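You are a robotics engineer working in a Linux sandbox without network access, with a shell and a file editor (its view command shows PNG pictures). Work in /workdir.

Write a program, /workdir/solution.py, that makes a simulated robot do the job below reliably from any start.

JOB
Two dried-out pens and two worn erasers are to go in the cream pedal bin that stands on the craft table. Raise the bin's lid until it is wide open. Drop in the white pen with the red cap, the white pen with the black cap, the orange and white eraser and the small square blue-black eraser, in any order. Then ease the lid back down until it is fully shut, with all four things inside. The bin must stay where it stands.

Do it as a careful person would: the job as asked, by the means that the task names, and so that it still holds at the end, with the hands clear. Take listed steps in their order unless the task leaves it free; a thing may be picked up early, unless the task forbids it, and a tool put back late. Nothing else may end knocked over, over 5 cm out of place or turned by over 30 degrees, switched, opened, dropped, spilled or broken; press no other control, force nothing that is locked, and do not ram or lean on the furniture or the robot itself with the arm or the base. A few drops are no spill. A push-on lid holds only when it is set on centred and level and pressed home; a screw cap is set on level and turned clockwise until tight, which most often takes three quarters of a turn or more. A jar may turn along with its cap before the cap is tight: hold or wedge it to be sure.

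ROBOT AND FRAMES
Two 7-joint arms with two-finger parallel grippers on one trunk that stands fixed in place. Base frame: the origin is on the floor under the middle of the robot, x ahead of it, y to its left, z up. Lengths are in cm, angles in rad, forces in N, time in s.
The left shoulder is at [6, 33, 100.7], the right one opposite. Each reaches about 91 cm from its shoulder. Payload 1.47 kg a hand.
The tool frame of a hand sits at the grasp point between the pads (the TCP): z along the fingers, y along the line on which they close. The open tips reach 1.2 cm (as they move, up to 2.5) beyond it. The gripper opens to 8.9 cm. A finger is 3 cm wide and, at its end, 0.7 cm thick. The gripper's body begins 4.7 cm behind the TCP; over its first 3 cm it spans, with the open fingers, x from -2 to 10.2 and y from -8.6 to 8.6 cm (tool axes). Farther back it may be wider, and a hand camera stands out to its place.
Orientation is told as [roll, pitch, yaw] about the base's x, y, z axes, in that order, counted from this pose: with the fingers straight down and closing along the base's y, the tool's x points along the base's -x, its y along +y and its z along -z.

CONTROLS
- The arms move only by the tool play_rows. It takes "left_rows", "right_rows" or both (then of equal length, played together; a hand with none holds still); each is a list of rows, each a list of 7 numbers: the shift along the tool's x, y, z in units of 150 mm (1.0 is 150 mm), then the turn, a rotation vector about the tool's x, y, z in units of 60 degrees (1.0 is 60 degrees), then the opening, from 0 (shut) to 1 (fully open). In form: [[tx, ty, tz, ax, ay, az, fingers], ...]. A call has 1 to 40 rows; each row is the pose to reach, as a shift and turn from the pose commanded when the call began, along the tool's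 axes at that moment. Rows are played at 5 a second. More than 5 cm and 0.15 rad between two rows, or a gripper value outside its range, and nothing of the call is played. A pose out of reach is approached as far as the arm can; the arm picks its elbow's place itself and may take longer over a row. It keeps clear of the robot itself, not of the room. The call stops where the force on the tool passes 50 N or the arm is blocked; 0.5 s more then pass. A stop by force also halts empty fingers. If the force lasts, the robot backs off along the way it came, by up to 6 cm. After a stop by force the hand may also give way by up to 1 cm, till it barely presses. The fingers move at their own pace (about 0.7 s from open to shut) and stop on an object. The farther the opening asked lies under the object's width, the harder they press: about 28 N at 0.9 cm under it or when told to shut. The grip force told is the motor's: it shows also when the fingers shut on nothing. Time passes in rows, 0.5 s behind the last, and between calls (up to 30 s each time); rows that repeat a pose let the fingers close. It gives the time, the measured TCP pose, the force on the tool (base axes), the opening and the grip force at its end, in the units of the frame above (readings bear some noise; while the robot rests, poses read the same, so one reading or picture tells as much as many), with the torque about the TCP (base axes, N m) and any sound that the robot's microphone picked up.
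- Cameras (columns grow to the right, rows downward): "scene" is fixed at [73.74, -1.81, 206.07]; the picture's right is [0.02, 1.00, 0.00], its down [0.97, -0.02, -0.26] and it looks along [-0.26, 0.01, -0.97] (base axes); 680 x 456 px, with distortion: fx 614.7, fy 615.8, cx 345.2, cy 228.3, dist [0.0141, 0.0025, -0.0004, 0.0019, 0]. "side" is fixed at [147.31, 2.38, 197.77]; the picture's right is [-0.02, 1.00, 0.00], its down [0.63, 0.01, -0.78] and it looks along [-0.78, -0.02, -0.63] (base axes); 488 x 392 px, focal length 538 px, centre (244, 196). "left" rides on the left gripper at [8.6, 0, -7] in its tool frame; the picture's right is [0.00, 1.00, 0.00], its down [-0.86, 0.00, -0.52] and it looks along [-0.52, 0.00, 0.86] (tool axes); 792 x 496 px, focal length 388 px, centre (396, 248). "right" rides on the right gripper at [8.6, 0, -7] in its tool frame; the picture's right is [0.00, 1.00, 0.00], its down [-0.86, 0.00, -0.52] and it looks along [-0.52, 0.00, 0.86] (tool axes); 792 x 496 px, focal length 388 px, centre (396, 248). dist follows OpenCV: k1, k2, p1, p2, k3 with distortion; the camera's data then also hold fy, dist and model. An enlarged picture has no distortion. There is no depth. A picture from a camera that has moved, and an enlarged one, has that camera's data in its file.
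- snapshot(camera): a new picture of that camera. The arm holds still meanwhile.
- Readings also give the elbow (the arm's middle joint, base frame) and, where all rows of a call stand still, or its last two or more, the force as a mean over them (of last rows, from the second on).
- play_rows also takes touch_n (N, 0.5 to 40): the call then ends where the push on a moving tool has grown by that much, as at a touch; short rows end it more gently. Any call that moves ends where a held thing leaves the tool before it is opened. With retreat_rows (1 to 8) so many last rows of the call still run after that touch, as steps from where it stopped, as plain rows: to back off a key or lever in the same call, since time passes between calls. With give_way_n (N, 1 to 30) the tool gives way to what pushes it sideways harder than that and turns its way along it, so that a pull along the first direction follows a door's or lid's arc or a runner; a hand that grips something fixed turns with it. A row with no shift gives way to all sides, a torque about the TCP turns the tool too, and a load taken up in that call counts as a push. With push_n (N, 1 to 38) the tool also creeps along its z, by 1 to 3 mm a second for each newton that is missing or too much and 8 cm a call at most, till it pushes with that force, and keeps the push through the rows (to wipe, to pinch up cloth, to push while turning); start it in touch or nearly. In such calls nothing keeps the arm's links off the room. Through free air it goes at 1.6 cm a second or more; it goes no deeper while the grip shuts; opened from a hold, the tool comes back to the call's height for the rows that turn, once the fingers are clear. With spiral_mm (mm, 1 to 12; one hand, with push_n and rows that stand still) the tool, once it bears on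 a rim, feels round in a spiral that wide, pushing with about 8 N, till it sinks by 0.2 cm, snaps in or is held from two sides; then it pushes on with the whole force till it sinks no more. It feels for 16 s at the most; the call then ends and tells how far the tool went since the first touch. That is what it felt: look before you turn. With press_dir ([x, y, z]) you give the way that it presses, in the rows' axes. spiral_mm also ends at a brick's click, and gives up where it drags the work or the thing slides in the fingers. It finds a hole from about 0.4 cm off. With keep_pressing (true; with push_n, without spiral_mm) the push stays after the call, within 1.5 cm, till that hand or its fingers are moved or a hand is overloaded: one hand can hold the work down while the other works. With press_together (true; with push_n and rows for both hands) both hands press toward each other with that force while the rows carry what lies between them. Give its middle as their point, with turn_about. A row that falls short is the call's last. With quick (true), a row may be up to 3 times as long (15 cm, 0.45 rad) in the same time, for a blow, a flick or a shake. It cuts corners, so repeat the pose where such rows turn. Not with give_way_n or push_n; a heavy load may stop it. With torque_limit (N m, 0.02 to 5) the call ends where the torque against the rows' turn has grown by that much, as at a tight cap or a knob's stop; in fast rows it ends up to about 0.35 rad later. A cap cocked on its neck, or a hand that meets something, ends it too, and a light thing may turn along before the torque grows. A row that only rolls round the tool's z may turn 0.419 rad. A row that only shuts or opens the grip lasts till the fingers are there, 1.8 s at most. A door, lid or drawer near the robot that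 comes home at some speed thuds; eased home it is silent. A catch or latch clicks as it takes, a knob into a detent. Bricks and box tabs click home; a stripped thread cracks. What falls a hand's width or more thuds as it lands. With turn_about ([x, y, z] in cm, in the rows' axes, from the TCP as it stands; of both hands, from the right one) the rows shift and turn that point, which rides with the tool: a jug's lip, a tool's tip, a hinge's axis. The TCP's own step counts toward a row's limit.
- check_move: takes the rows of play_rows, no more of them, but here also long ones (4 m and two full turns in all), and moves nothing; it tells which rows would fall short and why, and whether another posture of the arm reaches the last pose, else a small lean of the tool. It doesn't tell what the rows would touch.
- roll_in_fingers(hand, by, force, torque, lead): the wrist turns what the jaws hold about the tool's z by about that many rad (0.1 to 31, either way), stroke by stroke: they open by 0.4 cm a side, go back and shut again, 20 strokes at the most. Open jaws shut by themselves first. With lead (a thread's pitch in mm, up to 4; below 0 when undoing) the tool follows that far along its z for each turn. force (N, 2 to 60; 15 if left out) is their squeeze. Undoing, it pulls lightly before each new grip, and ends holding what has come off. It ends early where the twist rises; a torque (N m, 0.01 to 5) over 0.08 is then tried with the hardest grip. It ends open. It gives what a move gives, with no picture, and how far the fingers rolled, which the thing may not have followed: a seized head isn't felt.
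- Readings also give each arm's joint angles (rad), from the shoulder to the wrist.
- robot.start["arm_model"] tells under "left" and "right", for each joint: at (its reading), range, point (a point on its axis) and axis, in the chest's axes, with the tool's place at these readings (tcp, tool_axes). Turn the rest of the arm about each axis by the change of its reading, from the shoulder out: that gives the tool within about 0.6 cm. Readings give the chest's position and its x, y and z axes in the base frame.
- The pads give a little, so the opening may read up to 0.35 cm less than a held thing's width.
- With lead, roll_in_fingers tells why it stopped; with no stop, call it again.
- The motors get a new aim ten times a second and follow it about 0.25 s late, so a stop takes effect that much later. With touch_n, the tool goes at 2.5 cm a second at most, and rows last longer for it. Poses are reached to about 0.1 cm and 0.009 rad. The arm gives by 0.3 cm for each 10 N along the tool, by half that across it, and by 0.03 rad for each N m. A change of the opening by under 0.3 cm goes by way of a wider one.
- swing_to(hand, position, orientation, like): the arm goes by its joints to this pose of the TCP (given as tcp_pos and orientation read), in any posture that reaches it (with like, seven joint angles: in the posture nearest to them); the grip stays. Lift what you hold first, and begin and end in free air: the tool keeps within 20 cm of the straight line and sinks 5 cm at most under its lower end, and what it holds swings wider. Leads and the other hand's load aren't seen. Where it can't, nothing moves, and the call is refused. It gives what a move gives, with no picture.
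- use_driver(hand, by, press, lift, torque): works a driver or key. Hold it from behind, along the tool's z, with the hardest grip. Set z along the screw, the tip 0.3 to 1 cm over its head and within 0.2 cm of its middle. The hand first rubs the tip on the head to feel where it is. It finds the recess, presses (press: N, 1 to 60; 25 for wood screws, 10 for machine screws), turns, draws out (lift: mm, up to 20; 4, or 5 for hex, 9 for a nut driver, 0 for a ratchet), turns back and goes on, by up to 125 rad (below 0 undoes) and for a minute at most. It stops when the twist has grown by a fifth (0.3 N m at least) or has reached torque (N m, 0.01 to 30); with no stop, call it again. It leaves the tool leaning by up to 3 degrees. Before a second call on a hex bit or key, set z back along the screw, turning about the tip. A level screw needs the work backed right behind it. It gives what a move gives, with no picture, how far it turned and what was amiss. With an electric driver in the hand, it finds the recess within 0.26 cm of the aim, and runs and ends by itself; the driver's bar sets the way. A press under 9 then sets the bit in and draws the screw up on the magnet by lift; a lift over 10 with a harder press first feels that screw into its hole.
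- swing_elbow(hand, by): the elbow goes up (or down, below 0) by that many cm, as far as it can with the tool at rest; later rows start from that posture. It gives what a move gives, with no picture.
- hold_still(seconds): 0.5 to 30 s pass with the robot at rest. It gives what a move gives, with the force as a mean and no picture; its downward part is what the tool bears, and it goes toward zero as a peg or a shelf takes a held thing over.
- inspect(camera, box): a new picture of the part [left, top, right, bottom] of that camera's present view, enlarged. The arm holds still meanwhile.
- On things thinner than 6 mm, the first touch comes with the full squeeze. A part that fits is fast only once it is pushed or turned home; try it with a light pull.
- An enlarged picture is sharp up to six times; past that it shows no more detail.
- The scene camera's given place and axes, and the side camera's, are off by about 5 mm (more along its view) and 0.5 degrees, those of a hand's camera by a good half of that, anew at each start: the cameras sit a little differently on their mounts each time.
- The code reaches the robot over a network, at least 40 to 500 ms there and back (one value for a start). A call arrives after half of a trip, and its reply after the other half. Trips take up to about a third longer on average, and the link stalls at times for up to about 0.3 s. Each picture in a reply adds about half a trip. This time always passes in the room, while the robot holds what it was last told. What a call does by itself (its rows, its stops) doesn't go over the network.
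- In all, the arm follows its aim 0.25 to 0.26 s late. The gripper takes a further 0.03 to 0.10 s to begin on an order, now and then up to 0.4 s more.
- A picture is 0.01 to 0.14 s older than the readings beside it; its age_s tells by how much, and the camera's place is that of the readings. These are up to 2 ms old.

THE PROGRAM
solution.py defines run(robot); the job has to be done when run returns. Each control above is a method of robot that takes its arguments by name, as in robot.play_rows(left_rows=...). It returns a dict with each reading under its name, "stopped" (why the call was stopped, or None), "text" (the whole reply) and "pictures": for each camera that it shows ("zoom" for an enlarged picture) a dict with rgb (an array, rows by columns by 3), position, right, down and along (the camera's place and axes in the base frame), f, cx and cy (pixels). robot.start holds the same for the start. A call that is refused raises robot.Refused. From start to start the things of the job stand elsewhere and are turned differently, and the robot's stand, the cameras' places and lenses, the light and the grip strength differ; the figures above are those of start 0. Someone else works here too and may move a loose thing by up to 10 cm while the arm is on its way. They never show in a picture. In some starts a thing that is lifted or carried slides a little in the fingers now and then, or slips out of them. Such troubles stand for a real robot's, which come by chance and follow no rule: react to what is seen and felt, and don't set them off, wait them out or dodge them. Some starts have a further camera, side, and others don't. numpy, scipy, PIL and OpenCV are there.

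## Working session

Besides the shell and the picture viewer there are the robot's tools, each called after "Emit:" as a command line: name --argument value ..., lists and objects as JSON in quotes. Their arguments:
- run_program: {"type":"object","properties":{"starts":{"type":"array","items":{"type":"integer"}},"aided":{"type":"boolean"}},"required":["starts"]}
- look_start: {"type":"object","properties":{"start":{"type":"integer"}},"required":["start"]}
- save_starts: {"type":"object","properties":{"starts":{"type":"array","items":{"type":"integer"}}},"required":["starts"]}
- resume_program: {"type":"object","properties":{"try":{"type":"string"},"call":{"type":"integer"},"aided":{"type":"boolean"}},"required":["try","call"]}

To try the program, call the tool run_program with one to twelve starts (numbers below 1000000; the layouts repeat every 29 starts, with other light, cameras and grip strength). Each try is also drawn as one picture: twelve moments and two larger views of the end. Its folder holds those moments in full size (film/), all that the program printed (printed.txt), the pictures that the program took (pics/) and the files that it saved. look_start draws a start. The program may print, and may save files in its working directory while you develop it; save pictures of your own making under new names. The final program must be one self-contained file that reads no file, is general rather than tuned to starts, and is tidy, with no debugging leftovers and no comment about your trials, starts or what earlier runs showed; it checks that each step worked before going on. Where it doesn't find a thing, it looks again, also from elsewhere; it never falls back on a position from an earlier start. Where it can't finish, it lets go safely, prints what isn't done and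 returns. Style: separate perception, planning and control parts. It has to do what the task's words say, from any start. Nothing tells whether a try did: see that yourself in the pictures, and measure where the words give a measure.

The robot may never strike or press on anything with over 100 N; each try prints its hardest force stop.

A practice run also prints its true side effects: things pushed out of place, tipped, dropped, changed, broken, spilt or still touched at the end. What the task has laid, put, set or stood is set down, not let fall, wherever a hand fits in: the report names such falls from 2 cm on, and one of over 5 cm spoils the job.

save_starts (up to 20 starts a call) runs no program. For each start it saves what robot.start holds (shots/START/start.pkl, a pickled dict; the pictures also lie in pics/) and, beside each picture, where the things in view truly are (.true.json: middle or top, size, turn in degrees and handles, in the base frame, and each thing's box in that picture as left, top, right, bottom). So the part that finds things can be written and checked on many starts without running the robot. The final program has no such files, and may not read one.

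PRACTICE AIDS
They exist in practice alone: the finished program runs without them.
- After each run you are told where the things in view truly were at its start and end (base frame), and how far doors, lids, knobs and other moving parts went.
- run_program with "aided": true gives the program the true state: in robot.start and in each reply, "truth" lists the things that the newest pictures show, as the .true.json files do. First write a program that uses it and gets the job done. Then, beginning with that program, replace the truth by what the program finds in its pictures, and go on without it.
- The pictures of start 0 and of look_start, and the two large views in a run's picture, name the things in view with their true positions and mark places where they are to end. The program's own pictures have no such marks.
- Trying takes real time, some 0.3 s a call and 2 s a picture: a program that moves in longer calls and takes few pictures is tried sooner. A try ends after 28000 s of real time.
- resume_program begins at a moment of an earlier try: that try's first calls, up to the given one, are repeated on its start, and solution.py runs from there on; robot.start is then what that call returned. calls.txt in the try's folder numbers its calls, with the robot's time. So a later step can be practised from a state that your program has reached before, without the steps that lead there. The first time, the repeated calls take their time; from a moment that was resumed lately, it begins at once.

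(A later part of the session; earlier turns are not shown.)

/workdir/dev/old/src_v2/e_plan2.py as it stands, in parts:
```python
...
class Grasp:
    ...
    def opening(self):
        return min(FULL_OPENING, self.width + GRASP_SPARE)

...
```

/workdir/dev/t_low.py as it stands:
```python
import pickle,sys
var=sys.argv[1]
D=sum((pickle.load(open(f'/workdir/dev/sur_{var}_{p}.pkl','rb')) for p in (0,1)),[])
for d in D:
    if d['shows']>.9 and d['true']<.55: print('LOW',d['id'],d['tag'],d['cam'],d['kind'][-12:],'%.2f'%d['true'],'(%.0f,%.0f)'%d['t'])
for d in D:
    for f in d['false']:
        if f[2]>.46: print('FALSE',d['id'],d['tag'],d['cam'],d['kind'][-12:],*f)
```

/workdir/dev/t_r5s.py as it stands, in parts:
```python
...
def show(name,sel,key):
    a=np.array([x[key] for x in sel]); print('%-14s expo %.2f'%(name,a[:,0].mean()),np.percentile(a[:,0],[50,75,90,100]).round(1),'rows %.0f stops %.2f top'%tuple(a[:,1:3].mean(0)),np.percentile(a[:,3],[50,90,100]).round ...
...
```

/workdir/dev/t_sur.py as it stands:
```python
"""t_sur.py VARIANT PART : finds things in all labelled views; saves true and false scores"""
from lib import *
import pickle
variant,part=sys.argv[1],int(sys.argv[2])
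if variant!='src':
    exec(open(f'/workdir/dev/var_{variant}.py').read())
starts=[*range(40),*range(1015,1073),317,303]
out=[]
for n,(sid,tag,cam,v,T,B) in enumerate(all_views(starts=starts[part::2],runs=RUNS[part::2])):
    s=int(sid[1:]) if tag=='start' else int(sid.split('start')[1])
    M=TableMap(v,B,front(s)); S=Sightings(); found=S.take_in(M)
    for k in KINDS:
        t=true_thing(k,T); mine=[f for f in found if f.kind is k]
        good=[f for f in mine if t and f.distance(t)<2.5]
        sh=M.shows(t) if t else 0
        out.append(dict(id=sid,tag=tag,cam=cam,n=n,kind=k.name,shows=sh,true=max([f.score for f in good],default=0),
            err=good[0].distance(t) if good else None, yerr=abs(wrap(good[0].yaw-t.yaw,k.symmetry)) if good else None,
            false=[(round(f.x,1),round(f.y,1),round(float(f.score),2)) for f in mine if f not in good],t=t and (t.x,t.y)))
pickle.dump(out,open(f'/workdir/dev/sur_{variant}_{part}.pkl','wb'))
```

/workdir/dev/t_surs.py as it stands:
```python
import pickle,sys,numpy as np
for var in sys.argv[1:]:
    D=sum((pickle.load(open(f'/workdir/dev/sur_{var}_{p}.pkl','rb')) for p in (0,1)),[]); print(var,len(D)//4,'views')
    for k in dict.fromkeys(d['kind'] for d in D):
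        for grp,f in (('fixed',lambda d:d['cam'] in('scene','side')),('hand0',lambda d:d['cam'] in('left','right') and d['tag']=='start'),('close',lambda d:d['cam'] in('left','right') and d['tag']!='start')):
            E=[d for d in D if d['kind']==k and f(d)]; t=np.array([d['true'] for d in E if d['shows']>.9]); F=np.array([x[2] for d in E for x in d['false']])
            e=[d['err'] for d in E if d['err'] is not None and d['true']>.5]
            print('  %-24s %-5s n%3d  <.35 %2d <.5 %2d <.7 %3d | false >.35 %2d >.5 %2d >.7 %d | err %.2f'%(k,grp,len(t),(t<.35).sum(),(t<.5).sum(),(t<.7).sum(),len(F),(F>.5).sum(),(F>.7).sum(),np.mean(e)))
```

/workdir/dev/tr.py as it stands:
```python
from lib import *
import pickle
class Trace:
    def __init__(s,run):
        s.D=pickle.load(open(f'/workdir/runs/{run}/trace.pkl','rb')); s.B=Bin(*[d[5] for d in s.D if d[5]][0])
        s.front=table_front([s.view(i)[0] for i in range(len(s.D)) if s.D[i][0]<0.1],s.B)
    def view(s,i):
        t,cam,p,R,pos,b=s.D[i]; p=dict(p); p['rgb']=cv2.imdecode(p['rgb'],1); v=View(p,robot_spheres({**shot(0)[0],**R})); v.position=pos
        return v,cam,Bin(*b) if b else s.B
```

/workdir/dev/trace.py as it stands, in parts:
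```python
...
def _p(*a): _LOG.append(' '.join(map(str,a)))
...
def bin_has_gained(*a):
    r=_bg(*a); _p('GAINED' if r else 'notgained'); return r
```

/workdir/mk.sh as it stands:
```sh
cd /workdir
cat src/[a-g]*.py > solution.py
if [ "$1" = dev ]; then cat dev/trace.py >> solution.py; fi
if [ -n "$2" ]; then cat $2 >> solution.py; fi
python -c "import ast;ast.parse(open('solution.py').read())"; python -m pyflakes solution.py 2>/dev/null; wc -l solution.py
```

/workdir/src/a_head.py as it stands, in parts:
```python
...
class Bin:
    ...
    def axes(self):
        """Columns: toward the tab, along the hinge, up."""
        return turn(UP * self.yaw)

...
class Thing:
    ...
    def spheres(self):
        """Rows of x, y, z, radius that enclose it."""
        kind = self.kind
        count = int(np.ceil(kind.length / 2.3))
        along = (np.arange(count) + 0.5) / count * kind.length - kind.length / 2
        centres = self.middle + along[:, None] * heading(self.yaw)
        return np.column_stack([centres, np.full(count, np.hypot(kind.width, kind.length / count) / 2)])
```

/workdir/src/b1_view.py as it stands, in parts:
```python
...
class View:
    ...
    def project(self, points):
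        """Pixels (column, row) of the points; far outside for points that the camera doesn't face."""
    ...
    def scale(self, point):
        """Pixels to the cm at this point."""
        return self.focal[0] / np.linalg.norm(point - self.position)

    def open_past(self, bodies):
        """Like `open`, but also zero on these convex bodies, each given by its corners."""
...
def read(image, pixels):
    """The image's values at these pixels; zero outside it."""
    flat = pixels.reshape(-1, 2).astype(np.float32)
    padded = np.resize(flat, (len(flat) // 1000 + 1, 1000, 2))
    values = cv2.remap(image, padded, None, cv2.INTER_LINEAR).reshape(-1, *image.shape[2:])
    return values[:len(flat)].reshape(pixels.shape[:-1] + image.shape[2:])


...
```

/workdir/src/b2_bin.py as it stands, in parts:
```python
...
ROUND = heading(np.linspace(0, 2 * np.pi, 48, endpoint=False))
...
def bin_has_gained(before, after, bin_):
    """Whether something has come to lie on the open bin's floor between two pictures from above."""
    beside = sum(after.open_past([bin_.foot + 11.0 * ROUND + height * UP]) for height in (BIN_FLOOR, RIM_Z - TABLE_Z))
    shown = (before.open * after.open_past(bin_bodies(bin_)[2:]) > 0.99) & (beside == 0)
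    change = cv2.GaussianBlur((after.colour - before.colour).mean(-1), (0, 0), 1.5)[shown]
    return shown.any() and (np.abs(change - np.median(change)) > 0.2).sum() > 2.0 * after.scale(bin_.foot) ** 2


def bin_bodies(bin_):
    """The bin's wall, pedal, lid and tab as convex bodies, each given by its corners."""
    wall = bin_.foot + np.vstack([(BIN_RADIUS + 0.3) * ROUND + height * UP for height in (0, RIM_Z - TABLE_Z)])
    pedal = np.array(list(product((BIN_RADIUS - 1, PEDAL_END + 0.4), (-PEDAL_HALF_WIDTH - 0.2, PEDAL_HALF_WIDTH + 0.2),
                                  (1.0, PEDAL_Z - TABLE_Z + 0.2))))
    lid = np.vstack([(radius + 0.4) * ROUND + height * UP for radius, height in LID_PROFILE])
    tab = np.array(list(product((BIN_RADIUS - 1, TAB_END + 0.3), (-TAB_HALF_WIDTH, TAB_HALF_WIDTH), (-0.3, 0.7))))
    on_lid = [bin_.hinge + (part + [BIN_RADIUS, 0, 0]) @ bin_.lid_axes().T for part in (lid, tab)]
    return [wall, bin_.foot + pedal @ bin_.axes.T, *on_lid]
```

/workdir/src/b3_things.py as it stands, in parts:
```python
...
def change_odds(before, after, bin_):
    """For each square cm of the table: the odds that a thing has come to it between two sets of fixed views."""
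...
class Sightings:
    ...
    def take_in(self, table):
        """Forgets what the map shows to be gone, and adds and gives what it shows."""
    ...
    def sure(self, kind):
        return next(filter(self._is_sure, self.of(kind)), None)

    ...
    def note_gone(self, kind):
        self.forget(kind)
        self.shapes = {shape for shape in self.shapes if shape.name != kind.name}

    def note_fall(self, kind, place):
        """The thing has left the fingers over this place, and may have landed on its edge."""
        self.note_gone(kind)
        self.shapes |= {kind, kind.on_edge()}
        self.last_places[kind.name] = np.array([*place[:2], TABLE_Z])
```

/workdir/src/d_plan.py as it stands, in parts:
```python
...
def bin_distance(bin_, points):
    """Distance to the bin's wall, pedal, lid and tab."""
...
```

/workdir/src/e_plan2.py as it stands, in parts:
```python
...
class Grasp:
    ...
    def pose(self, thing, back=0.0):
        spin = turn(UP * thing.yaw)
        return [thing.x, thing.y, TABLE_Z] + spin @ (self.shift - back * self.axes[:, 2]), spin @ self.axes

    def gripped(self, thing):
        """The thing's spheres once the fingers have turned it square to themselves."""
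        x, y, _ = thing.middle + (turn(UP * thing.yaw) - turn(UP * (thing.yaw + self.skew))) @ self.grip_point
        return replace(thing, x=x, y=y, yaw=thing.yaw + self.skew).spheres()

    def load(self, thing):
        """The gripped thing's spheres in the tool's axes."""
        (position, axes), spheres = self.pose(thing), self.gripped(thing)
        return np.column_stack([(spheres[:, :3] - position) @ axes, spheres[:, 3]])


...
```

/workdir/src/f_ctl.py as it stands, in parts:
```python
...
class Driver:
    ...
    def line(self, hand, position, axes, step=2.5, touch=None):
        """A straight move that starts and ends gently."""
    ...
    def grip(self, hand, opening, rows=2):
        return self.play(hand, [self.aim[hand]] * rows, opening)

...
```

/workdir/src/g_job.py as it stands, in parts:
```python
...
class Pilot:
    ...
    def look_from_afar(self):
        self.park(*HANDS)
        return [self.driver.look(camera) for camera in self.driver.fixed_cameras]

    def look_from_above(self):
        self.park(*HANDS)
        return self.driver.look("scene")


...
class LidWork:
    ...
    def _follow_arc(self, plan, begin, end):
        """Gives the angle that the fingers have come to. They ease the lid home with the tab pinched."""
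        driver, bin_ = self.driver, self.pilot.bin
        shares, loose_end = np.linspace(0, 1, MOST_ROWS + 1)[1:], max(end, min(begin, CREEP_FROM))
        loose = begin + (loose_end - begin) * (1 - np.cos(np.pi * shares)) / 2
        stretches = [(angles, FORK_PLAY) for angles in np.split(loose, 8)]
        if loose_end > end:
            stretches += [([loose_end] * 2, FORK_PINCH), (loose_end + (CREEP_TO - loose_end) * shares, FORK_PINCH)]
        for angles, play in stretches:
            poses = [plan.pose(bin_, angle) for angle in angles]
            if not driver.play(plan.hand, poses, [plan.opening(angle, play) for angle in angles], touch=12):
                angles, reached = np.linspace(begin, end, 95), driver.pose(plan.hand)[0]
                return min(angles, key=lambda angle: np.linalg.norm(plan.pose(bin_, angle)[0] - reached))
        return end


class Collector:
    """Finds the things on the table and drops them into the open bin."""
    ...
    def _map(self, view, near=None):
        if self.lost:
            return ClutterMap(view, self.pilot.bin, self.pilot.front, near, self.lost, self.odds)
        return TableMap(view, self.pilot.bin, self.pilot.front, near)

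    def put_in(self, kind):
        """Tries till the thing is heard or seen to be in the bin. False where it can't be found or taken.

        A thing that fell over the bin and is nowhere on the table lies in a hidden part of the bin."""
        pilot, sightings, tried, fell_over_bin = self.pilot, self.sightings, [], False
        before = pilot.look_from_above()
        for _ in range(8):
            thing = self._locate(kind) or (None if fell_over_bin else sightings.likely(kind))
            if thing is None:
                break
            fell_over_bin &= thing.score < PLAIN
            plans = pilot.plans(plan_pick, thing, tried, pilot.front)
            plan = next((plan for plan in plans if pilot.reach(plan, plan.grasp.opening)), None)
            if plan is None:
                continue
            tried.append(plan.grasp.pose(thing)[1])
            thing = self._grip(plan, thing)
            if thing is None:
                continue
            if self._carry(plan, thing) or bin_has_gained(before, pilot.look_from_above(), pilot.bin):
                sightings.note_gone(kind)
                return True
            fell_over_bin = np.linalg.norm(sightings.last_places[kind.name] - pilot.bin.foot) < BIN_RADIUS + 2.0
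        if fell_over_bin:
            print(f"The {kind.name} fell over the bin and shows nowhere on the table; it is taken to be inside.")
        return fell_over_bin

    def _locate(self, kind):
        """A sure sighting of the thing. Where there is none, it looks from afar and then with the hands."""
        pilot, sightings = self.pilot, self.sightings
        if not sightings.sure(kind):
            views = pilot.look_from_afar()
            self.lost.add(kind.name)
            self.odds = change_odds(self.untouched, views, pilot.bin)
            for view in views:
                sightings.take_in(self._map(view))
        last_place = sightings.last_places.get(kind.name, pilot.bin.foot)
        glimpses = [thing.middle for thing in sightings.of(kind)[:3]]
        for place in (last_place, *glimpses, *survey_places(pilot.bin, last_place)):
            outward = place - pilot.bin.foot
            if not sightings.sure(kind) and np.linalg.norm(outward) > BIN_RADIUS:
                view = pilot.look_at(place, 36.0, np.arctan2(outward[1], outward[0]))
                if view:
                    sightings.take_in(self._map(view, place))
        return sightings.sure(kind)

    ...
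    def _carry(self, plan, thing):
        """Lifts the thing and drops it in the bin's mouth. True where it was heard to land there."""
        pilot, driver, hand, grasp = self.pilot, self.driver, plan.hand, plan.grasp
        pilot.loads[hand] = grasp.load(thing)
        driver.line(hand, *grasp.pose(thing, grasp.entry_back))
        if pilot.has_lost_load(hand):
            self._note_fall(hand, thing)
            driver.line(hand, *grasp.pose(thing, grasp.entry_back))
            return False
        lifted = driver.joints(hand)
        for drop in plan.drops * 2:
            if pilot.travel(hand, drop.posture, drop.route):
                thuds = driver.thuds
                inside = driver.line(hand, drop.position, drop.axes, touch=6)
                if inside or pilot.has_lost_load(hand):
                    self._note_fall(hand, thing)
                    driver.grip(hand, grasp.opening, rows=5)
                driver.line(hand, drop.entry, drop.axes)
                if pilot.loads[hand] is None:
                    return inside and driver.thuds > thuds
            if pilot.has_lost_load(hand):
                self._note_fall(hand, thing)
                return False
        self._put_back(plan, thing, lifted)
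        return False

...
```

Emit:
resume_program --try "052_start162" --call 136

```text
start 162: the program ran to its end; ended at 2085 s after 648 calls; force stops 0; side effects: none; picture: runs/057_start162/film.png
truly, at the start (base frame, cm): pedal bin lid middle [59.9, -30.0, 112.3], turned to -0.0 degrees (shut 0.0, open 94.0); eraser middle [63.5, -13.4, 76.6], turned 17.0 degrees; pedal bin middle [60.0, -30.0, 93.2], turned -90.0 degrees; navy eraser block middle [47.1, -51.5, 76.6], turned 123.0 degrees; black fine liner middle [42.1, -49.7, 76.6], turned 0.0 degrees; red fine liner middle [41.0, 1.4, 76.6], turned 0.0 degrees; pedal middle [45.0, -30.0, 79.9], turned to -0.0 degrees (shut 0.0, open 6.0)
truly, at the end (base frame, cm): pedal bin lid middle [60.0, -30.0, 112.3], turned to -0.0 degrees (shut 0.0, open 94.0); pedal bin middle [60.2, -30.0, 93.2], turned -90.0 degrees; pedal middle [45.2, -30.0, 79.9], turned to -0.0 degrees (shut 0.0, open 6.0)
truly, parts that move: pedal bin lid turns from 0 (shut) to 94 (open) degrees: -0 at the start, -0 to 3.6 on the way, -0 at the end; pedal turns from 0 (shut) to 6 (open) degrees: -0 at the start, -0 to -0 on the way, -0 at the end
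pinch ::...................... [-2.1, -1.3, 5.3] 5.1
pinch x2 ........................ [-3.1, 0.3, 4.3] 5.3
pinch x3 ........................ [-0.1, 0.5, 4.5] 5.9
firm :::::::::::::::::::::::: [-4.1, 1.4, 3.6] 24.2
firm x2 :::::::::::::::::::::::: [-3.4, -0.2, 3.7] 24.3
firm x3 :::::::::::::::::::::::: [-1.5, 4.0, 5.4] 23.6
loose ........................ [0.6, -0.3, -0.2] 0.0
loose x2 ........................ [0.2, -0.2, 0.4] 0.1
loose x3 ........................ [0.6, 0.2, 0.7] 0.0
```

```bash
cd /workdir; sed -n 1,75p src/d_plan.py
```

```text
SAFE_Z = TABLE_Z + 17.0   # over all that stands on the table, except the bin
TABLE_FRONT = 22.0        # the table begins no nearer than this
SIDE_LIMIT = 72.0         # the arms stay this near to the robot's middle, clear of the walls
MAST = np.array([-8.0, 0.0])
MAST_HEAD = np.array([-7.0, 0.0, 154.0])
RANGE_MARGIN = 0.12
TRAVEL_CLEARANCE = 2.5
LOW_RISK = 1.0            # of a route with a load: no better one is sought
NO_WAY = 100.0            # the cost of what can't be done


def corner_distance(*excess):
    """Signed distance to a body, from how far a point lies outside each pair of its faces."""
    outside = np.sqrt(sum(np.maximum(e, 0) ** 2 for e in excess))
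    return outside + np.minimum(np.maximum.reduce(excess), 0)


def box_distance(points, low, high):
    return corner_distance(*(np.maximum(a - points[..., i], points[..., i] - b)
                             for i, (a, b) in enumerate(zip(low, high))))


def bin_distance(bin_, points):
    """Distance to the bin's wall, pedal, lid and tab."""
    local = (points - bin_.foot) @ bin_.axes
    radius = np.hypot(local[..., 0], local[..., 1])
    wall = corner_distance(np.abs(radius - BIN_RADIUS + 0.6) - 0.6, points[..., 2] - RIM_Z)
    pedal = box_distance(local, (BIN_RADIUS - 1, -PEDAL_HALF_WIDTH, 0),
                         (PEDAL_END, PEDAL_HALF_WIDTH, PEDAL_Z - TABLE_Z))
    local = (points - bin_.hinge) @ bin_.lid_axes() - [BIN_RADIUS, 0, 0]
    beyond, height = np.hypot(local[..., 0], local[..., 1]) - BIN_RADIUS, local[..., 2]
    lid = np.maximum(corner_distance(beyond, np.abs(height - LID_HEIGHT / 2) - LID_HEIGHT / 2),
                     (beyond + height - 1.5) / np.sqrt(2))
    tab = box_distance(local, (BIN_RADIUS - 1, -TAB_HALF_WIDTH, -0.1), (TAB_END, TAB_HALF_WIDTH, 0.5))
    return np.minimum.reduce([wall, pedal, lid, tab])


def sphere_gaps(centres, radii, others, other_radii):
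    """Gaps (N, S, T) between the spheres (N, S, 3) and the spheres (T, 3) or (N, T, 3)."""
    squares = ((centres ** 2).sum(-1)[..., None] + (others ** 2).sum(-1)[..., None, :]
               - 2 * centres @ np.swapaxes(others, -1, -2))
    return np.sqrt(np.maximum(squares, 0)) - radii[:, None] - other_radii


@dataclass(frozen=True)
class Space:
    """What one arm has to keep clear of, and the shape of its hand meanwhile."""
    arm: Arm
    bin: Bin
    other_arm: np.ndarray         # as from Arm.hull
    hand: np.ndarray              # as from hand_spheres
    hand_floor: float = SAFE_Z    # the hand stays above this height

    def clearance(self, q):
        """Least gap to anything, for each posture."""
        centres, radii = self.arm.spheres(q, self.hand)
        link = np.r_[self.arm.link, np.full(len(self.hand), 6)]
        own = [sphere_gaps(centres[:, far], radii[far], centres[:, near], radii[near]).min((1, 2))
               for far, near in ((link >= 4, link <= 1), (link == 6, (link == 2) | (link == 3)))]
        centres, radii, link = centres[:, link > 0], radii[link > 0], link[link > 0]
        floor = np.select([link == 6, link == 5], [self.hand_floor, min(SAFE_Z, self.hand_floor + 14)], SAFE_Z)
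        gaps = np.minimum.reduce([
            bin_distance(self.bin, centres),
            corner_distance(TABLE_FRONT - centres[..., 0], centres[..., 2] - floor) + TRAVEL_CLEARANCE,
            centres[..., 2] - np.minimum(floor, TABLE_Z + 6.0) + TRAVEL_CLEARANCE,
            SIDE_LIMIT - np.abs(centres[..., 1]) + TRAVEL_CLEARANCE,
            np.linalg.norm(centres[..., :2] - MAST, axis=-1) - 5.0,
            np.linalg.norm(centres - MAST_HEAD, axis=-1) - 12.0]) - radii
        other = sphere_gaps(centres, radii, self.other_arm[:, :3], self.other_arm[:, 3]).min((1, 2), initial=np.inf)
        return np.minimum.reduce([gaps.min(1), other - 1.0, own[0] + 0.5, own[1] + 1.5])


def posture_cost(arm, q, now):
```

```bash
cd /workdir; python - <<'E'
def sub(p,a,b):
    s=open(p).read(); assert s.count(a)==1,(p,a); open(p,'w').write(s.replace(a,b))
sub('src/b2_bin.py',"(1.0, PEDAL_Z - TABLE_Z + 0.2))))","PEDAL_Z - TABLE_Z + np.array([-1.3, 0.2]))))")
sub('src/e_plan2.py','''@dataclass(frozen=True)
class DropPlan:''','''def way_from_bin(bin_, spheres):
    """The level shift, mostly none, after which a gripped thing can rise without catching on the pedal."""
    shift = np.zeros(3)
    for _ in range(6):
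        gaps = (bin_distance(bin_, spheres[:, :3] + 1.5 * UP + shift + 0.5 * ROUND[:, None]) - spheres[:, 3]).min(1)
        if gaps.mean() > 0.3:
            break
        shift += 0.5 * ROUND[gaps.argmax()]
    return shift


@dataclass(frozen=True)
class DropPlan:''')
sub('src/g_job.py','''        pilot.loads[hand] = grasp.load(thing)
        driver.line(hand, *grasp.pose(thing, grasp.entry_back))
''','''        pilot.loads[hand] = grasp.load(thing)
        shift, (position, axes) = way_from_bin(pilot.bin, grasp.gripped(thing)), driver.aim[hand]
        if shift.any() and driver.line(hand, position + shift, axes, touch=6):
            thing = replace(thing, x=thing.x + shift[0], y=thing.y + shift[1])
        driver.line(hand, *grasp.pose(thing, grasp.entry_back))
''')
sub('src/g_job.py','''        stretches = [(angles, FORK_PLAY) for angles in np.split(loose, 8)]
        if loose_end > end:
            stretches += [([loose_end] * 2, FORK_PINCH), (loose_end + (CREEP_TO - loose_end) * shares, FORK_PINCH)]
        for angles, play in stretches:
            poses = [plan.pose(bin_, angle) for angle in angles]
            if not driver.play(plan.hand, poses, [plan.opening(angle, play) for angle in angles], touch=12):
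''','''        stretches = [(angles, [plan.opening(angle) for angle in angles]) for angles in np.split(loose, 8)]
        if loose_end > end:
            pinch = plan.opening(0.0, FORK_PINCH)
            stretches += [([loose_end] * 2, pinch), (loose_end + (CREEP_TO - loose_end) * shares, pinch)]
        for angles, openings in stretches:
            if not driver.play(plan.hand, [plan.pose(bin_, angle) for angle in angles], openings, touch=12):
''')
E
cat >> dev/trace.py <<'E'
_wf=way_from_bin
def way_from_bin(*a):
    r=_wf(*a); r.any() and _p('DRAW',r[:2].round(1)); return r
E
sh mk.sh dev; cd dev; export OMP_NUM_THREADS=1; python t_167.py; (python t_sur.py src 0 & python t_sur.py src 1; wait) 2>&1 | tail -4; python t_surs.py src;  python t_low.py src | grep FALSE
```

```text
2099 solution.py
19 scene True (48.3 24.3 197) s0.56 col 0.81 sur 0.69
20 left True (48.1 23.6 199) s0.81 col 1.00 sur 0.78
23 side True (48.3 24.5 218) s0.45 col 0.61 sur 0.74
24 scene True (48.8 24.3 213) s0.28 col 0.31 sur 0.70
25 left True (48.5 23.4 222) s0.55 col 0.75 sur 0.73
26 left True (48.6 23.5 221) s0.50 col 0.69 sur 0.73
27 left True (48.8 23.4 228) s0.38 col 0.51 sur 0.70
29 left True (48.4 23.2 221) s0.79 col 0.99 sur 0.79
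32 left True (48.1 22.9 222) s0.71 col 0.99 sur 0.69
37 left True (48.5 23.2 220) s0.52 col 0.70 sur 0.74
54 left True (49.0 23.7 220) s0.41 col 0.55 sur 0.73
src 590 views
  pen with the red cap     fixed n170  <.35  3 <.5  6 <.7  10 | false >.35  0 >.5  0 >.7 0 | err 0.84
  pen with the red cap     hand0 n110  <.35  0 <.5  0 <.7   0 | false >.35  0 >.5  0 >.7 0 | err 0.25
  pen with the red cap     close n 35  <.35  0 <.5  0 <.7   1 | false >.35  0 >.5  0 >.7 0 | err 0.26
  pen with the black cap   fixed n159  <.35  0 <.5  1 <.7   3 | false >.35 15 >.5  1 >.7 0 | err 0.81
  pen with the black cap   hand0 n102  <.35  0 <.5  0 <.7   0 | false >.35 32 >.5  0 >.7 0 | err 0.29
  pen with the black cap   close n 30  <.35  0 <.5  0 <.7   0 | false >.35 16 >.5  0 >.7 0 | err 0.26
  orange and white eraser  fixed n183  <.35  0 <.5  2 <.7   8 | false >.35  6 >.5  0 >.7 0 | err 0.84
  orange and white eraser  hand0 n118  <.35  0 <.5  0 <.7   1 | false >.35  1 >.5  0 >.7 0 | err 0.38
  orange and white eraser  close n 41  <.35  1 <.5  1 <.7   1 | false >.35  1 >.5  0 >.7 0 | err 0.32
  blue-black eraser        fixed n204  <.35  1 <.5  7 <.7  55 | false >.35 19 >.5  0 >.7 0 | err 0.78
  blue-black eraser        hand0 n121  <.35  0 <.5  1 <.7  26 | false >.35  1 >.5  0 >.7 0 | err 0.26
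  blue-black eraser        close n 48  <.35  0 <.5  0 <.7   3 | false >.35  4 >.5  1 >.7 0 | err 0.20
FALSE s10 start side white eraser 86.3 -42.1 0.5
FALSE 014_start26 tab left black eraser 82.4 48.0 0.51
FALSE 018_start9 tile zoom black eraser 76.4 30.4 0.48
FALSE 018_start9 look right he black cap 57.6 -53.9 0.47
FALSE 008_start27 after side he black cap 93.2 -30.8 0.56
```

```bash
cd /workdir; cat > dev/x_pedal.py <<'E'

_c0=Collector._carry; _once=[0]
def _c(self,plan,thing):
    b=self.pilot.bin; loc=(thing.middle-b.foot)@b.axes
    if thing.kind.name.startswith('orange') and not _once[0] and 19<loc[0]<27 and abs(loc[1])<7:
        _once[0]=1; d=self.driver; h=plan.hand; p,a=d.aim[h]
        sh=b.axes@[19.0-loc[0],0,0]; ok=d.line(h,p+sh,a,touch=3); d.grip(h,plan.grasp.opening)
        p2=d.pose(h)[0]; _p('PLACED',ok,(p2-p).round(1)); d.line(h,p2+(p-p2)*.0-a[:,2]*0,a); d.line(h,p+[0,0,.3],a,touch=8); d.line(h,*plan.grasp.pose(thing,plan.grasp.entry_back))
        self.sightings.note_fall(thing.kind,p2); return False
    return _c0(self,plan,thing)
Collector._carry=_c
E
sh mk.sh dev dev/x_pedal.py
```

```text
2110 solution.py
```

Emit:
run_program --starts '[167,10,16,17]'

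```text
start 167: the program ran to its end; ended at 518 s after 180 calls; force stops 0; side effects: none; picture: runs/058_start167/film.png
truly, at the start (base frame, cm): pedal bin lid middle [43.6, 4.9, 112.3], turned to -0.0 degrees (shut 0.0, open 94.0); eraser middle [43.7, 28.8, 76.6], turned -151.0 degrees; pedal bin middle [43.6, 4.8, 93.2], turned 178.0 degrees; navy eraser block middle [49.7, -33.6, 76.6], turned -78.0 degrees; black fine liner middle [37.1, -19.7, 76.6], turned 0.0 degrees; red fine liner middle [36.0, 31.4, 76.6], turned 0.0 degrees
truly, at the end (base frame, cm): pedal bin lid middle [43.7, 4.5, 112.3], turned to -0.0 degrees (shut 0.0, open 94.0); eraser middle [43.3, 27.2, 76.6], turned -152.0 degrees; pedal bin middle [43.7, 4.4, 93.2], turned 177.0 degrees; navy eraser block middle [50.6, 2.2, 79.5], turned 5.0 degrees; black fine liner middle [38.5, 11.7, 79.1], turned -57.0 degrees
truly, parts that move: pedal bin lid turns from 0 (shut) to 94 (open) degrees: -0 at the start, -0 to 94 on the way, -0 at the end; pedal turns from 0 (shut) to 6 (open) degrees: -0 at the start, -0 to 0.7 on the way, -0 at the end; heat tool switch slides from 0 (shut) to 8 (open) mm: 0 at the start, 0 to 0 on the way, 0 at the end; stamp cleaner pump slides from 0 (shut) to 6 (open) mm: -0 at the start, -0 to -0 on the way, -0 at the end
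The pen with the black cap has slipped out of the fingers.
Done: all four things are in the bin and its lid is shut.

start 10: the program ran to its end; ended at 409 s after 142 calls; force stops 0; side effects: none; picture: runs/058_start10/film.png
truly, at the start (base frame, cm): pedal bin lid middle [49.8, -10.3, 112.3], turned to -0.0 degrees (shut 0.0, open 94.0); eraser middle [43.4, 10.4, 76.6], turned -7.0 degrees; pedal bin middle [49.8, -10.4, 93.2], turned -165.0 degrees; navy eraser block middle [28.5, -36.4, 76.6], turned -156.0 degrees; black fine liner middle [32.1, -24.7, 76.6], turned 0.0 degrees; red fine liner middle [31.0, 26.4, 76.6], turned 0.0 degrees
truly, at the end (base frame, cm): pedal bin lid middle [49.8, -10.3, 112.3], turned to -0.0 degrees (shut 0.0, open 94.0); eraser middle [44.3, 8.0, 76.6], turned -7.0 degrees; pedal bin middle [49.8, -10.4, 93.2], turned -165.0 degrees; navy eraser block middle [51.0, -8.2, 79.0], turned -133.0 degrees; black fine liner middle [47.5, -15.2, 79.0], turned 56.0 degrees; red fine liner middle [44.3, -15.7, 79.0], turned 43.0 degrees
truly, parts that move: pedal bin lid turns from 0 (shut) to 94 (open) degrees: -0 at the start, -0 to 94 on the way, -0 at the end; pedal turns from 0 (shut) to 6 (open) degrees: -0 at the start, -0 to -0 on the way, -0 at the end; heat tool switch slides from 0 (shut) to 8 (open) mm: 0 at the start, 0 to 0 on the way, 0 at the end; stamp cleaner pump slides from 0 (shut) to 6 (open) mm: -0 at the start, -0 to -0 on the way, -0 at the end
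Done: all four things are in the bin and its lid is shut.

start 16: the program ran to its end; ended at 426 s after 160 calls; force stops 0; side effects: none; picture: runs/058_start16/film.png
truly, at the start (base frame, cm): pedal bin lid middle [64.9, -5.0, 112.3], turned to -0.0 degrees (shut 0.0, open 94.0); eraser middle [46.6, 8.8, 76.6], turned 153.0 degrees; pedal bin middle [65.0, -5.0, 93.2], turned -90.0 degrees; navy eraser block middle [45.0, -13.6, 76.6], turned -72.0 degrees; black fine liner middle [47.1, -24.7, 76.6], turned 0.0 degrees; red fine liner middle [46.0, 26.4, 76.6], turned 0.0 degrees
truly, at the end (base frame, cm): pedal bin lid middle [64.9, -5.0, 112.3], turned to -0.0 degrees (shut 0.0, open 94.0); eraser middle [67.9, -1.3, 79.0], turned 159.0 degrees; pedal bin middle [65.0, -5.0, 93.2], turned -90.0 degrees; navy eraser block middle [66.2, -5.3, 79.0], turned 163.0 degrees; black fine liner middle [66.7, 2.3, 79.0], turned -115.0 degrees; red fine liner middle [59.6, -3.2, 79.0], turned 15.0 degrees
truly, parts that move: pedal bin lid turns from 0 (shut) to 94 (open) degrees: -0 at the start, -0 to 94 on the way, -0 at the end; pedal turns from 0 (shut) to 6 (open) degrees: -0 at the start, -0 to -0 on the way, -0 at the end; stamp cleaner pump slides from 0 (shut) to 6 (open) mm: -0 at the start, -0 to -0 on the way, -0 at the end; stamping platform lid turns from 0 (shut) to 115 (open) degrees: -0.2 at the start, -0.2 to -0.2 on the way, -0.2 at the end; heat tool switch slides from 0 (shut) to 8 (open) mm: 0 at the start, 0 to 0 on the way, 0 at the end
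The pen with the red cap has slipped out of the fingers.
Done: all four things are in the bin and its lid is shut.

start 17: the program ran to its end; ended at 345 s after 123 calls; force stops 0; side effects: none; picture: runs/058_start17/film.png
truly, at the start (base frame, cm): pedal bin lid middle [59.9, -30.0, 112.3], turned to -0.0 degrees (shut 0.0, open 94.0); eraser middle [63.5, -13.4, 76.6], turned 17.0 degrees; pedal bin middle [60.0, -30.0, 93.2], turned -90.0 degrees; navy eraser block middle [47.1, -51.5, 76.6], turned 123.0 degrees; black fine liner middle [42.1, -49.7, 76.6], turned 0.0 degrees; red fine liner middle [41.0, 1.4, 76.6], turned 0.0 degrees; pedal middle [45.0, -30.0, 79.9], turned to -0.0 degrees (shut 0.0, open 6.0)
truly, at the end (base frame, cm): pedal bin lid middle [59.9, -30.0, 112.3], turned to -0.0 degrees (shut 0.0, open 94.0); eraser middle [62.3, -24.5, 79.0], turned -166.0 degrees; pedal bin middle [60.0, -30.0, 93.2], turned -90.0 degrees; navy eraser block middle [59.8, -29.8, 79.0], turned 60.0 degrees; black fine liner middle [56.3, -34.4, 79.0], turned 85.0 degrees; red fine liner middle [58.8, -38.4, 79.0], turned -93.0 degrees
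truly, parts that move: pedal bin lid turns from 0 (shut) to 94 (open) degrees: -0 at the start, -0 to 94 on the way, -0 at the end; pedal turns from 0 (shut) to 6 (open) degrees: -0 at the start, -0 to -0 on the way, -0 at the end; heat tool switch slides from 0 (shut) to 8 (open) mm: 0 at the start, 0 to 0 on the way, 0 at the end
Done: all four things are in the bin and its lid is shut.
```

```bash
cd /workdir; sh mk.sh; for d in $(ls -d runs/058_*); do echo $d; cat $d/log.txt; done
```

```text
2035 solution.py
runs/058_start10
L(48,-2) L(48,-2) BIN 49.93 -10.38 yaw 105.5 (+90: -164.5) n=6 
ARC right c0.7 0>94 t=83 seen 95 AFAR 
red ca t=103 (30.9 26.7 90 s1.00) 0.3/s1.00 0.3/s1.00 r c2.7 q0[0,0,0,0,0] w1.10 R0.6^119 g <thud> 
black  t=166 (32.2 -24.1 89 s1.00) 0.1/s1.00 0.1/s0.90 l c3.3 q0[0,0,0,0,0] w1.12 R1.3^119 g <thud> 
orange t=230 (43.6 10.4 -6 s1.00) 0.1/s1.00 0.1/s1.00 r c6.0 q1[3,-2,0,0,0] w6.55 PLACED True [ 0.7 -2.4 -0.1] GAINED 
blue-b t=277 (28.5 -36.3 24 s0.84) 0.1/s0.90 0.2/s0.82 r c5.3 q1[0,5,0,0,0] w2.80 R2.0^122 g <thud> 
ARC right c0.6 94>0 t=393 seen 0 
cpu 68 t 408
runs/058_start16
L(57,-5) L(57,-5) BIN 65.05 -5.01 yaw 180.9 (+90: -89.1) n=6 
ARC right c7.4 0>94 t=67 seen 94 AFAR 
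red ca t=84 (46.0 26.8 90 s1.00) 0.1/s1.00 0.2/s1.00 r c3.3 q0[0,2,0,0,0] w1.14 R1.0^120 
  NOTARR t=119 right the held thing left th [-3.4  8.7  0.9] [1.2, -1.4, -0.7] w0.00 <thud> NOTRAVEL right NOTIN [60.  2. 76.] notgained AFAR 
red ca t=125 (55.3 5.9 63 s0.78) 0.7/s0.76 l c13.5 q0[0,-7,-9,0,0] NOGRIP 
red ca t=147 (55.5 5.2 63 s0.76) 0.2/s0.78 0.2/s0.76 l c17.5 q0[0,8,9,0,1] w1.41 DRAW [-0.6  1.3] R1.1^120 g <thud> 
black  t=205 (47.5 -25.1 88 s1.00) 1.0/s0.97 (47.2 -24.1 89 s0.82) r c3.1 q0[0,0,0,0,0] w1.10 R0.9^119 g <thud> 
orange t=260 (46.3 8.9 153 s0.99) 0.5/s1.00 0.5/s1.00 r c3.1 q0[0,0,0,0,0] w2.20 R0.8^118 g <thud> 
blue-b t=307 (45.1 -13.8 18 s0.86) 0.3/s0.85 0.3/s0.88 l c4.7 q0[0,0,0,0,0] w2.80 R1.1^119 g <thud> 
ARC right c7.0 94>0 t=413 seen 0 
cpu 74 t 426
runs/058_start167
L(44,13) L(44,13) BIN 43.47 4.78 yaw 88.4 (+90: 178.4) n=6 
ARC right c0.9 0>94 t=62 seen 94 AFAR 
red ca t=84 (36.1 31.4 90 s1.00) 0.4/s0.98 0.4/s0.73 l c3.6 q0[0,0,3,0,0] w1.12 R0.8^118 g <thud> 
black  t=144 (36.9 -19.1 89 s1.00) 0.1/s0.99 0.2/s0.96 r c9.4 q0[0,0,0,0,0] w1.13 R5.8^145 
  NOTARR t=207 right the held thing left th [ 18.7 -26.   16.2] [-2.2, 0.6, 1.1] w0.00 <thud> NOTRAVEL right NOTIN [ 60. -19.  76.] notgained AFAR L(60,-19) 
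black  t=227 (60.3 -13.7 119 s1.00) 0.2/s1.00 0.4/s1.00 r c7.1 q0[0,4,0,0,0] w1.12 R3.2^135 g g <thud> 
orange t=308 (43.6 29.2 -153 s0.99) 0.7/s1.00 0.8/s0.99 l c2.3 q0[0,0,0,0,0] w2.19 
  NOTARR t=338 left the force on the tool  [-0.   1.3  0. ] [0.7, 0.3, 0.4] w2.19 PLACED False [-0.2 -3.  -0.1] GAINED 
blue-b t=353 (49.6 -33.7 12 s0.90) 0.2/s0.94 0.3/s0.87 r c8.0 q0[0,0,0,0,0] w2.86 R4.7^144 g <thud> 
ARC right c0.9 94>0 t=503 seen 0 
cpu 136 t 518
runs/058_start17
L(52,-30) L(52,-30) BIN 60.12 -29.90 yaw 180.4 (+90: -89.6) n=6 
ARC right c4.4 0>94 t=55 seen 90 AFAR 
red ca t=67 (41.2 2.1 90 s0.98) 0.5/s1.00 0.5/s1.00 r c2.2 q0[0,0,0,0,0] w1.12 R0.8^120 g <thud> 
black  t=118 (42.5 -49.5 90 s1.00) 0.3/s1.00 0.4/s1.00 r c4.1 q0[0,2,3,0,0] w1.10 R0.9^118 g <thud> 
orange t=176 (64.1 -13.3 16 s0.77) 0.6/s1.00 0.6/s1.00 l c13.6 q1[0,-3,-2,0,0] w6.29 R0.8^117 g <thud> 
blue-b t=231 (47.4 -51.5 34 s0.87) 0.3/s0.94 0.3/s0.93 r c5.0 q0[0,0,0,0,0] w2.85 R0.5^118 g <thud> 
ARC right c3.7 94>0 t=334 seen 0 
cpu 41 t 344
```

```bash
cd /workdir/dev; export OMP_NUM_THREADS=1; cat > t_gain.py <<'E'
from tr import *
rows=[]
for run,t0 in (('058_start10',230),('058_start167',308)):
    T=Trace(run); idx=[i for i,d in enumerate(T.D) if d[1]=='scene']
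    a=[i for i in idx if T.D[i][0]<=t0+.6][-1]; b=[i for i in idx if T.D[i][0]>t0+5][0]
    A,_,B=T.view(a); C,_,B=T.view(b); print(a,b,T.D[a][0],T.D[b][0],bin_has_gained(A,C,B))
    beside = sum(C.open_past([B.foot + 11.0 * ROUND + h * UP]) for h in (BIN_FLOOR, RIM_Z - TABLE_Z))
    shown = (A.open * C.open_past(bin_bodies(B)[2:]) > 0.99) & (beside == 0)
    ch=cv2.GaussianBlur((C.colour-A.colour).mean(-1),(0,0),1.5); ch-=np.median(ch[shown])
    u=C.project(B.foot+20*UP).astype(int); sl=np.s_[u[1]-70:u[1]+70,u[0]-70:u[0]+70]
    g=lambda v:(np.clip(show(v.colour)[sl]/255.*1.6,0,1)**.6*255).astype(np.uint8)
    d=np.dstack([shown*90,np.clip(ch*600,0,255),np.clip(-ch*600,0,255)]).astype(np.uint8)[sl]
    rows.append(cv2.resize(np.hstack([g(A),g(C),d]),None,fx=2.5,fy=2.5,interpolation=cv2.INTER_CUBIC))
cv2.imwrite('/workdir/view/t317.png',np.vstack(rows))
E
python t_gain.py; cd ..; grep -o -h -E "GAINED|notgained" runs/0[345]*/printed.txt runs/05*/log.txt | sort | uniq -c; grep -l GAINED runs/*/printed.txt runs/*/log.txt
```

```text
15 18 230.5 277.3 True
21 24 307.8 353.2 True
     13 GAINED
     51 notgained
runs/039_start11/printed.txt
runs/039_start2/printed.txt
runs/039_start20/printed.txt
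runs/039_start25/printed.txt
runs/039_start7/printed.txt
runs/047_start299/printed.txt
runs/047_start306/printed.txt
runs/047_start311/printed.txt
runs/058_start10/log.txt
runs/058_start167/log.txt
```

View /workdir/view/t317.png

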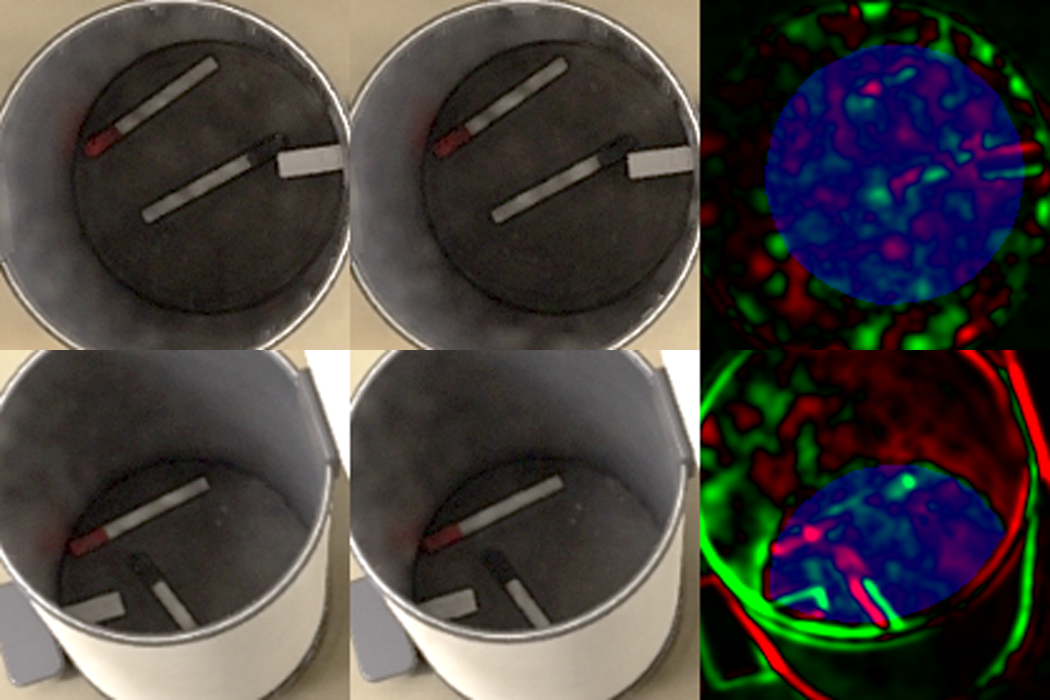

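```bash
cd /workdir/dev; export OMP_NUM_THREADS=1; cat > t_gain2.py <<'E'
from tr import *
import re
def stat(A,C,B):
    beside = sum(C.open_past([B.foot + 11.0 * ROUND + h * UP]) for h in (BIN_FLOOR, RIM_Z - TABLE_Z))
    shown = (A.open * C.open_past(bin_bodies(B)[2:]) > 0.99) & (beside == 0)
    if not shown.any(): return None
    ch=cv2.GaussianBlur((C.colour-A.colour).mean(-1),(0,0),1.5)[shown]; ch=np.abs(ch-np.median(ch))
    return [(ch>t).sum()/C.scale(B.foot)**2 for t in (.2,.3,.4,.5)]
neg=[];pos=[]
for f in sorted(glob.glob('/workdir/runs/05[128]*/log.txt')+glob.glob('/workdir/runs/04[67]*/printed.txt')):
    run=f.split('/')[3]; log=open(f).read(); D=pickle.load(open(f'/workdir/runs/{run}/trace.pkl','rb'))
    T=Trace.__new__(Trace); T.D=D; T.B=None
    idx=[i for i,d in enumerate(D) if d[1]=='scene' and d[5] and d[5][3]>1]
    plain=not re.search('NOTIN|NOGRIP',log); V={i:T.view(i) for i in idx}
    for a,b in zip(idx,idx[1:-1]):
        hand=any(D[i][1] in HANDS for i in range(a,b))
        s=stat(V[a][0],V[b][0],V[b][2])
        if s and not hand: neg.append(s)
        elif s and plain: pos.append(s)
neg,pos=np.array(neg),np.array(pos); print(len(neg),len(pos))
print('neg max',np.sort(neg,0)[-4:].round(1).T.tolist())
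for a in (2,3): print('area',a,'neg',(neg>a).sum(0),'pos',(pos>a).sum(0))
for run,a,b in (('058_start10',15,18),('058_start167',21,24)):
    T=Trace(run); print(np.round(stat(T.view(a)[0],T.view(b)[0],T.view(b)[2]),1))
E
time python t_gain2.py
```

```text
82 84
neg max [[0.0, 0.0, 0.0, 0.0], [0.0, 0.0, 0.0, 0.0], [0.0, 0.0, 0.0, 0.0], [0.0, 0.0, 0.0, 0.0]]
area 2 neg [0 0 0 0] pos [83 80 78 74]
area 3 neg [0 0 0 0] pos [83 79 77 73]
[4.6 0.3 0.  0. ]
[22.3 11.5  6.3  3. ]
real	0m9.138s
user	0m7.129s
sys	0m0.580s
```

```bash
cd /workdir; python - <<'E'
def sub(p,a,b):
    s=open(p).read(); assert s.count(a)==1,(p,a); open(p,'w').write(s.replace(a,b))
sub('src/b2_bin.py',"> 0.2).sum() > 2.0 * after.scale","> 0.4).sum() > 3.0 * after.scale")
sub('src/g_job.py','''            if self._carry(plan, thing) or bin_has_gained(before, pilot.look_from_above(), pilot.bin):
                sightings.note_gone(kind)
                return True
            fell_over_bin = np.linalg.norm(sightings.last_places[kind.name] - pilot.bin.foot) < BIN_RADIUS + 2.0
''','''            heard = self._carry(plan, thing)
            fell_over_bin = np.linalg.norm(sightings.last_places[kind.name] - pilot.bin.foot) < BIN_RADIUS + 2.0
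            if heard or (fell_over_bin and not self._spot_from_afar(kind)
                         and bin_has_gained(before, pilot.look_from_above(), pilot.bin)):
                sightings.note_gone(kind)
                return True
''')
sub('src/g_job.py','''    def _locate(self, kind):
        """A sure sighting of the thing. Where there is none, it looks from afar and then with the hands."""
        pilot, sightings = self.pilot, self.sightings
        if not sightings.sure(kind):
            views = pilot.look_from_afar()
            self.lost.add(kind.name)
            self.odds = change_odds(self.untouched, views, pilot.bin)
            for view in views:
                sightings.take_in(self._map(view))
''','''    def _spot_from_afar(self, kind):
        """A sure sighting of the thing after a look with the fixed cameras, or None."""
        views = self.pilot.look_from_afar()
        self.lost.add(kind.name)
        self.odds = change_odds(self.untouched, views, self.pilot.bin)
        for view in views:
            self.sightings.take_in(self._map(view))
        return self.sightings.sure(kind)

    def _locate(self, kind):
        """A sure sighting of the thing. Where there is none, it looks from afar and then with the hands."""
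        pilot, sightings = self.pilot, self.sightings
        if not sightings.sure(kind):
            self._spot_from_afar(kind)
''')
E
sed -n '/def put_in/,/def _grip/p' src/g_job.py; sh mk.sh; awk 'length>120' solution.py | wc -l
```

```text
    def put_in(self, kind):
        """Tries till the thing is heard or seen to be in the bin. False where it can't be found or taken.

        A thing that fell over the bin and is nowhere on the table lies in a hidden part of the bin."""
        pilot, sightings, tried, fell_over_bin = self.pilot, self.sightings, [], False
        before = pilot.look_from_above()
        for _ in range(8):
            thing = self._locate(kind) or (None if fell_over_bin else sightings.likely(kind))
            if thing is None:
                break
            fell_over_bin &= thing.score < PLAIN
            plans = pilot.plans(plan_pick, thing, tried, pilot.front)
            plan = next((plan for plan in plans if pilot.reach(plan, plan.grasp.opening)), None)
            if plan is None:
                continue
            tried.append(plan.grasp.pose(thing)[1])
            thing = self._grip(plan, thing)
            if thing is None:
                continue
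            heard = self._carry(plan, thing)
            fell_over_bin = np.linalg.norm(sightings.last_places[kind.name] - pilot.bin.foot) < BIN_RADIUS + 2.0
            if heard or (fell_over_bin and not self._spot_from_afar(kind)
                         and bin_has_gained(before, pilot.look_from_above(), pilot.bin)):
                sightings.note_gone(kind)
                return True
        if fell_over_bin:
            print(f"The {kind.name} fell over the bin and shows nowhere on the table; it is taken to be inside.")
        return fell_over_bin

    def _spot_from_afar(self, kind):
        """A sure sighting of the thing after a look with the fixed cameras, or None."""
        views = self.pilot.look_from_afar()
        self.lost.add(kind.name)
        self.odds = change_odds(self.untouched, views, self.pilot.bin)
        for view in views:
            self.sightings.take_in(self._map(view))
        return self.sightings.sure(kind)

    def _locate(self, kind):
        """A sure sighting of the thing. Where there is none, it looks from afar and then with the hands."""
        pilot, sightings = self.pilot, self.sightings
        if not sightings.sure(kind):
            self._spot_from_afar(kind)
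        last_place = sightings.last_places.get(kind.name, pilot.bin.foot)
        glimpses = [thing.middle for thing in sightings.of(kind)[:3]]
        for place in (last_place, *glimpses, *survey_places(pilot.bin, last_place)):
            outward = place - pilot.bin.foot
            if not sightings.sure(kind) and np.linalg.norm(outward) > BIN_RADIUS:
                view = pilot.look_at(place, 36.0, np.arctan2(outward[1], outward[0]))
                if view:
                    sightings.take_in(self._map(view, place))
        return sightings.sure(kind)

    def _grip(self, plan, planned):
2042 solution.py
0
```

```bash
cd /workdir; cp -r src dev/old/src_v11; cp solution.py dev/old/solution_v11.py; python - <<'E'
import ast,re,collections
s=open('solution.py').read(); t=ast.parse(s)
names=collections.Counter(re.findall(r'[A-Za-z_]\w*',s))
defs=[n.name for n in ast.walk(t) if isinstance(n,(ast.FunctionDef,ast.ClassDef))]
defs+=[x.id for n in t.body if isinstance(n,ast.Assign) for tg in n.targets for x in ast.walk(tg) if isinstance(x,ast.Name)]
print('unused',[d for d in defs if names[d]<2])
for f in ast.walk(t):
    if isinstance(f,ast.FunctionDef):
        st={n.id for n in ast.walk(f) if isinstance(n,ast.Name) and isinstance(n.ctx,ast.Store)}|{a.arg for a in f.args.args}
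        ld={n.id for n in ast.walk(f) if isinstance(n,ast.Name) and isinstance(n.ctx,ast.Load)}
        if st-ld-{'_','self'}: print(f.name,st-ld)
E
grep -n -i -E "trial|truth|debug|open\(|pickle|start [0-9]|layout|earlier run|TODO" solution.py; grep -n "print(" solution.py | cut -c1-150; md5sum solution.py
```

```text
unused []
_worth_a_try {'kind', 'colour'}
1830:                print("Not done gently: a thud was heard while the lid was moved.")
1914:            print(f"The {kind.name} fell over the bin and shows nowhere on the table; it is taken to be inside.")
2004:            print(f"The {thing.kind.name} has slipped out of the fingers.")
2036:        print(f"Stopped with empty hands: {trouble}.")
2038:        print(f"Not done: the {kind.name} is not in the bin.")
2040:        print("Not done: the lid has not been shut on the things.")
2042:        print("Done: all four things are in the bin and its lid is shut.")
e092bf72652a7402602ed9263472516a  solution.py
```

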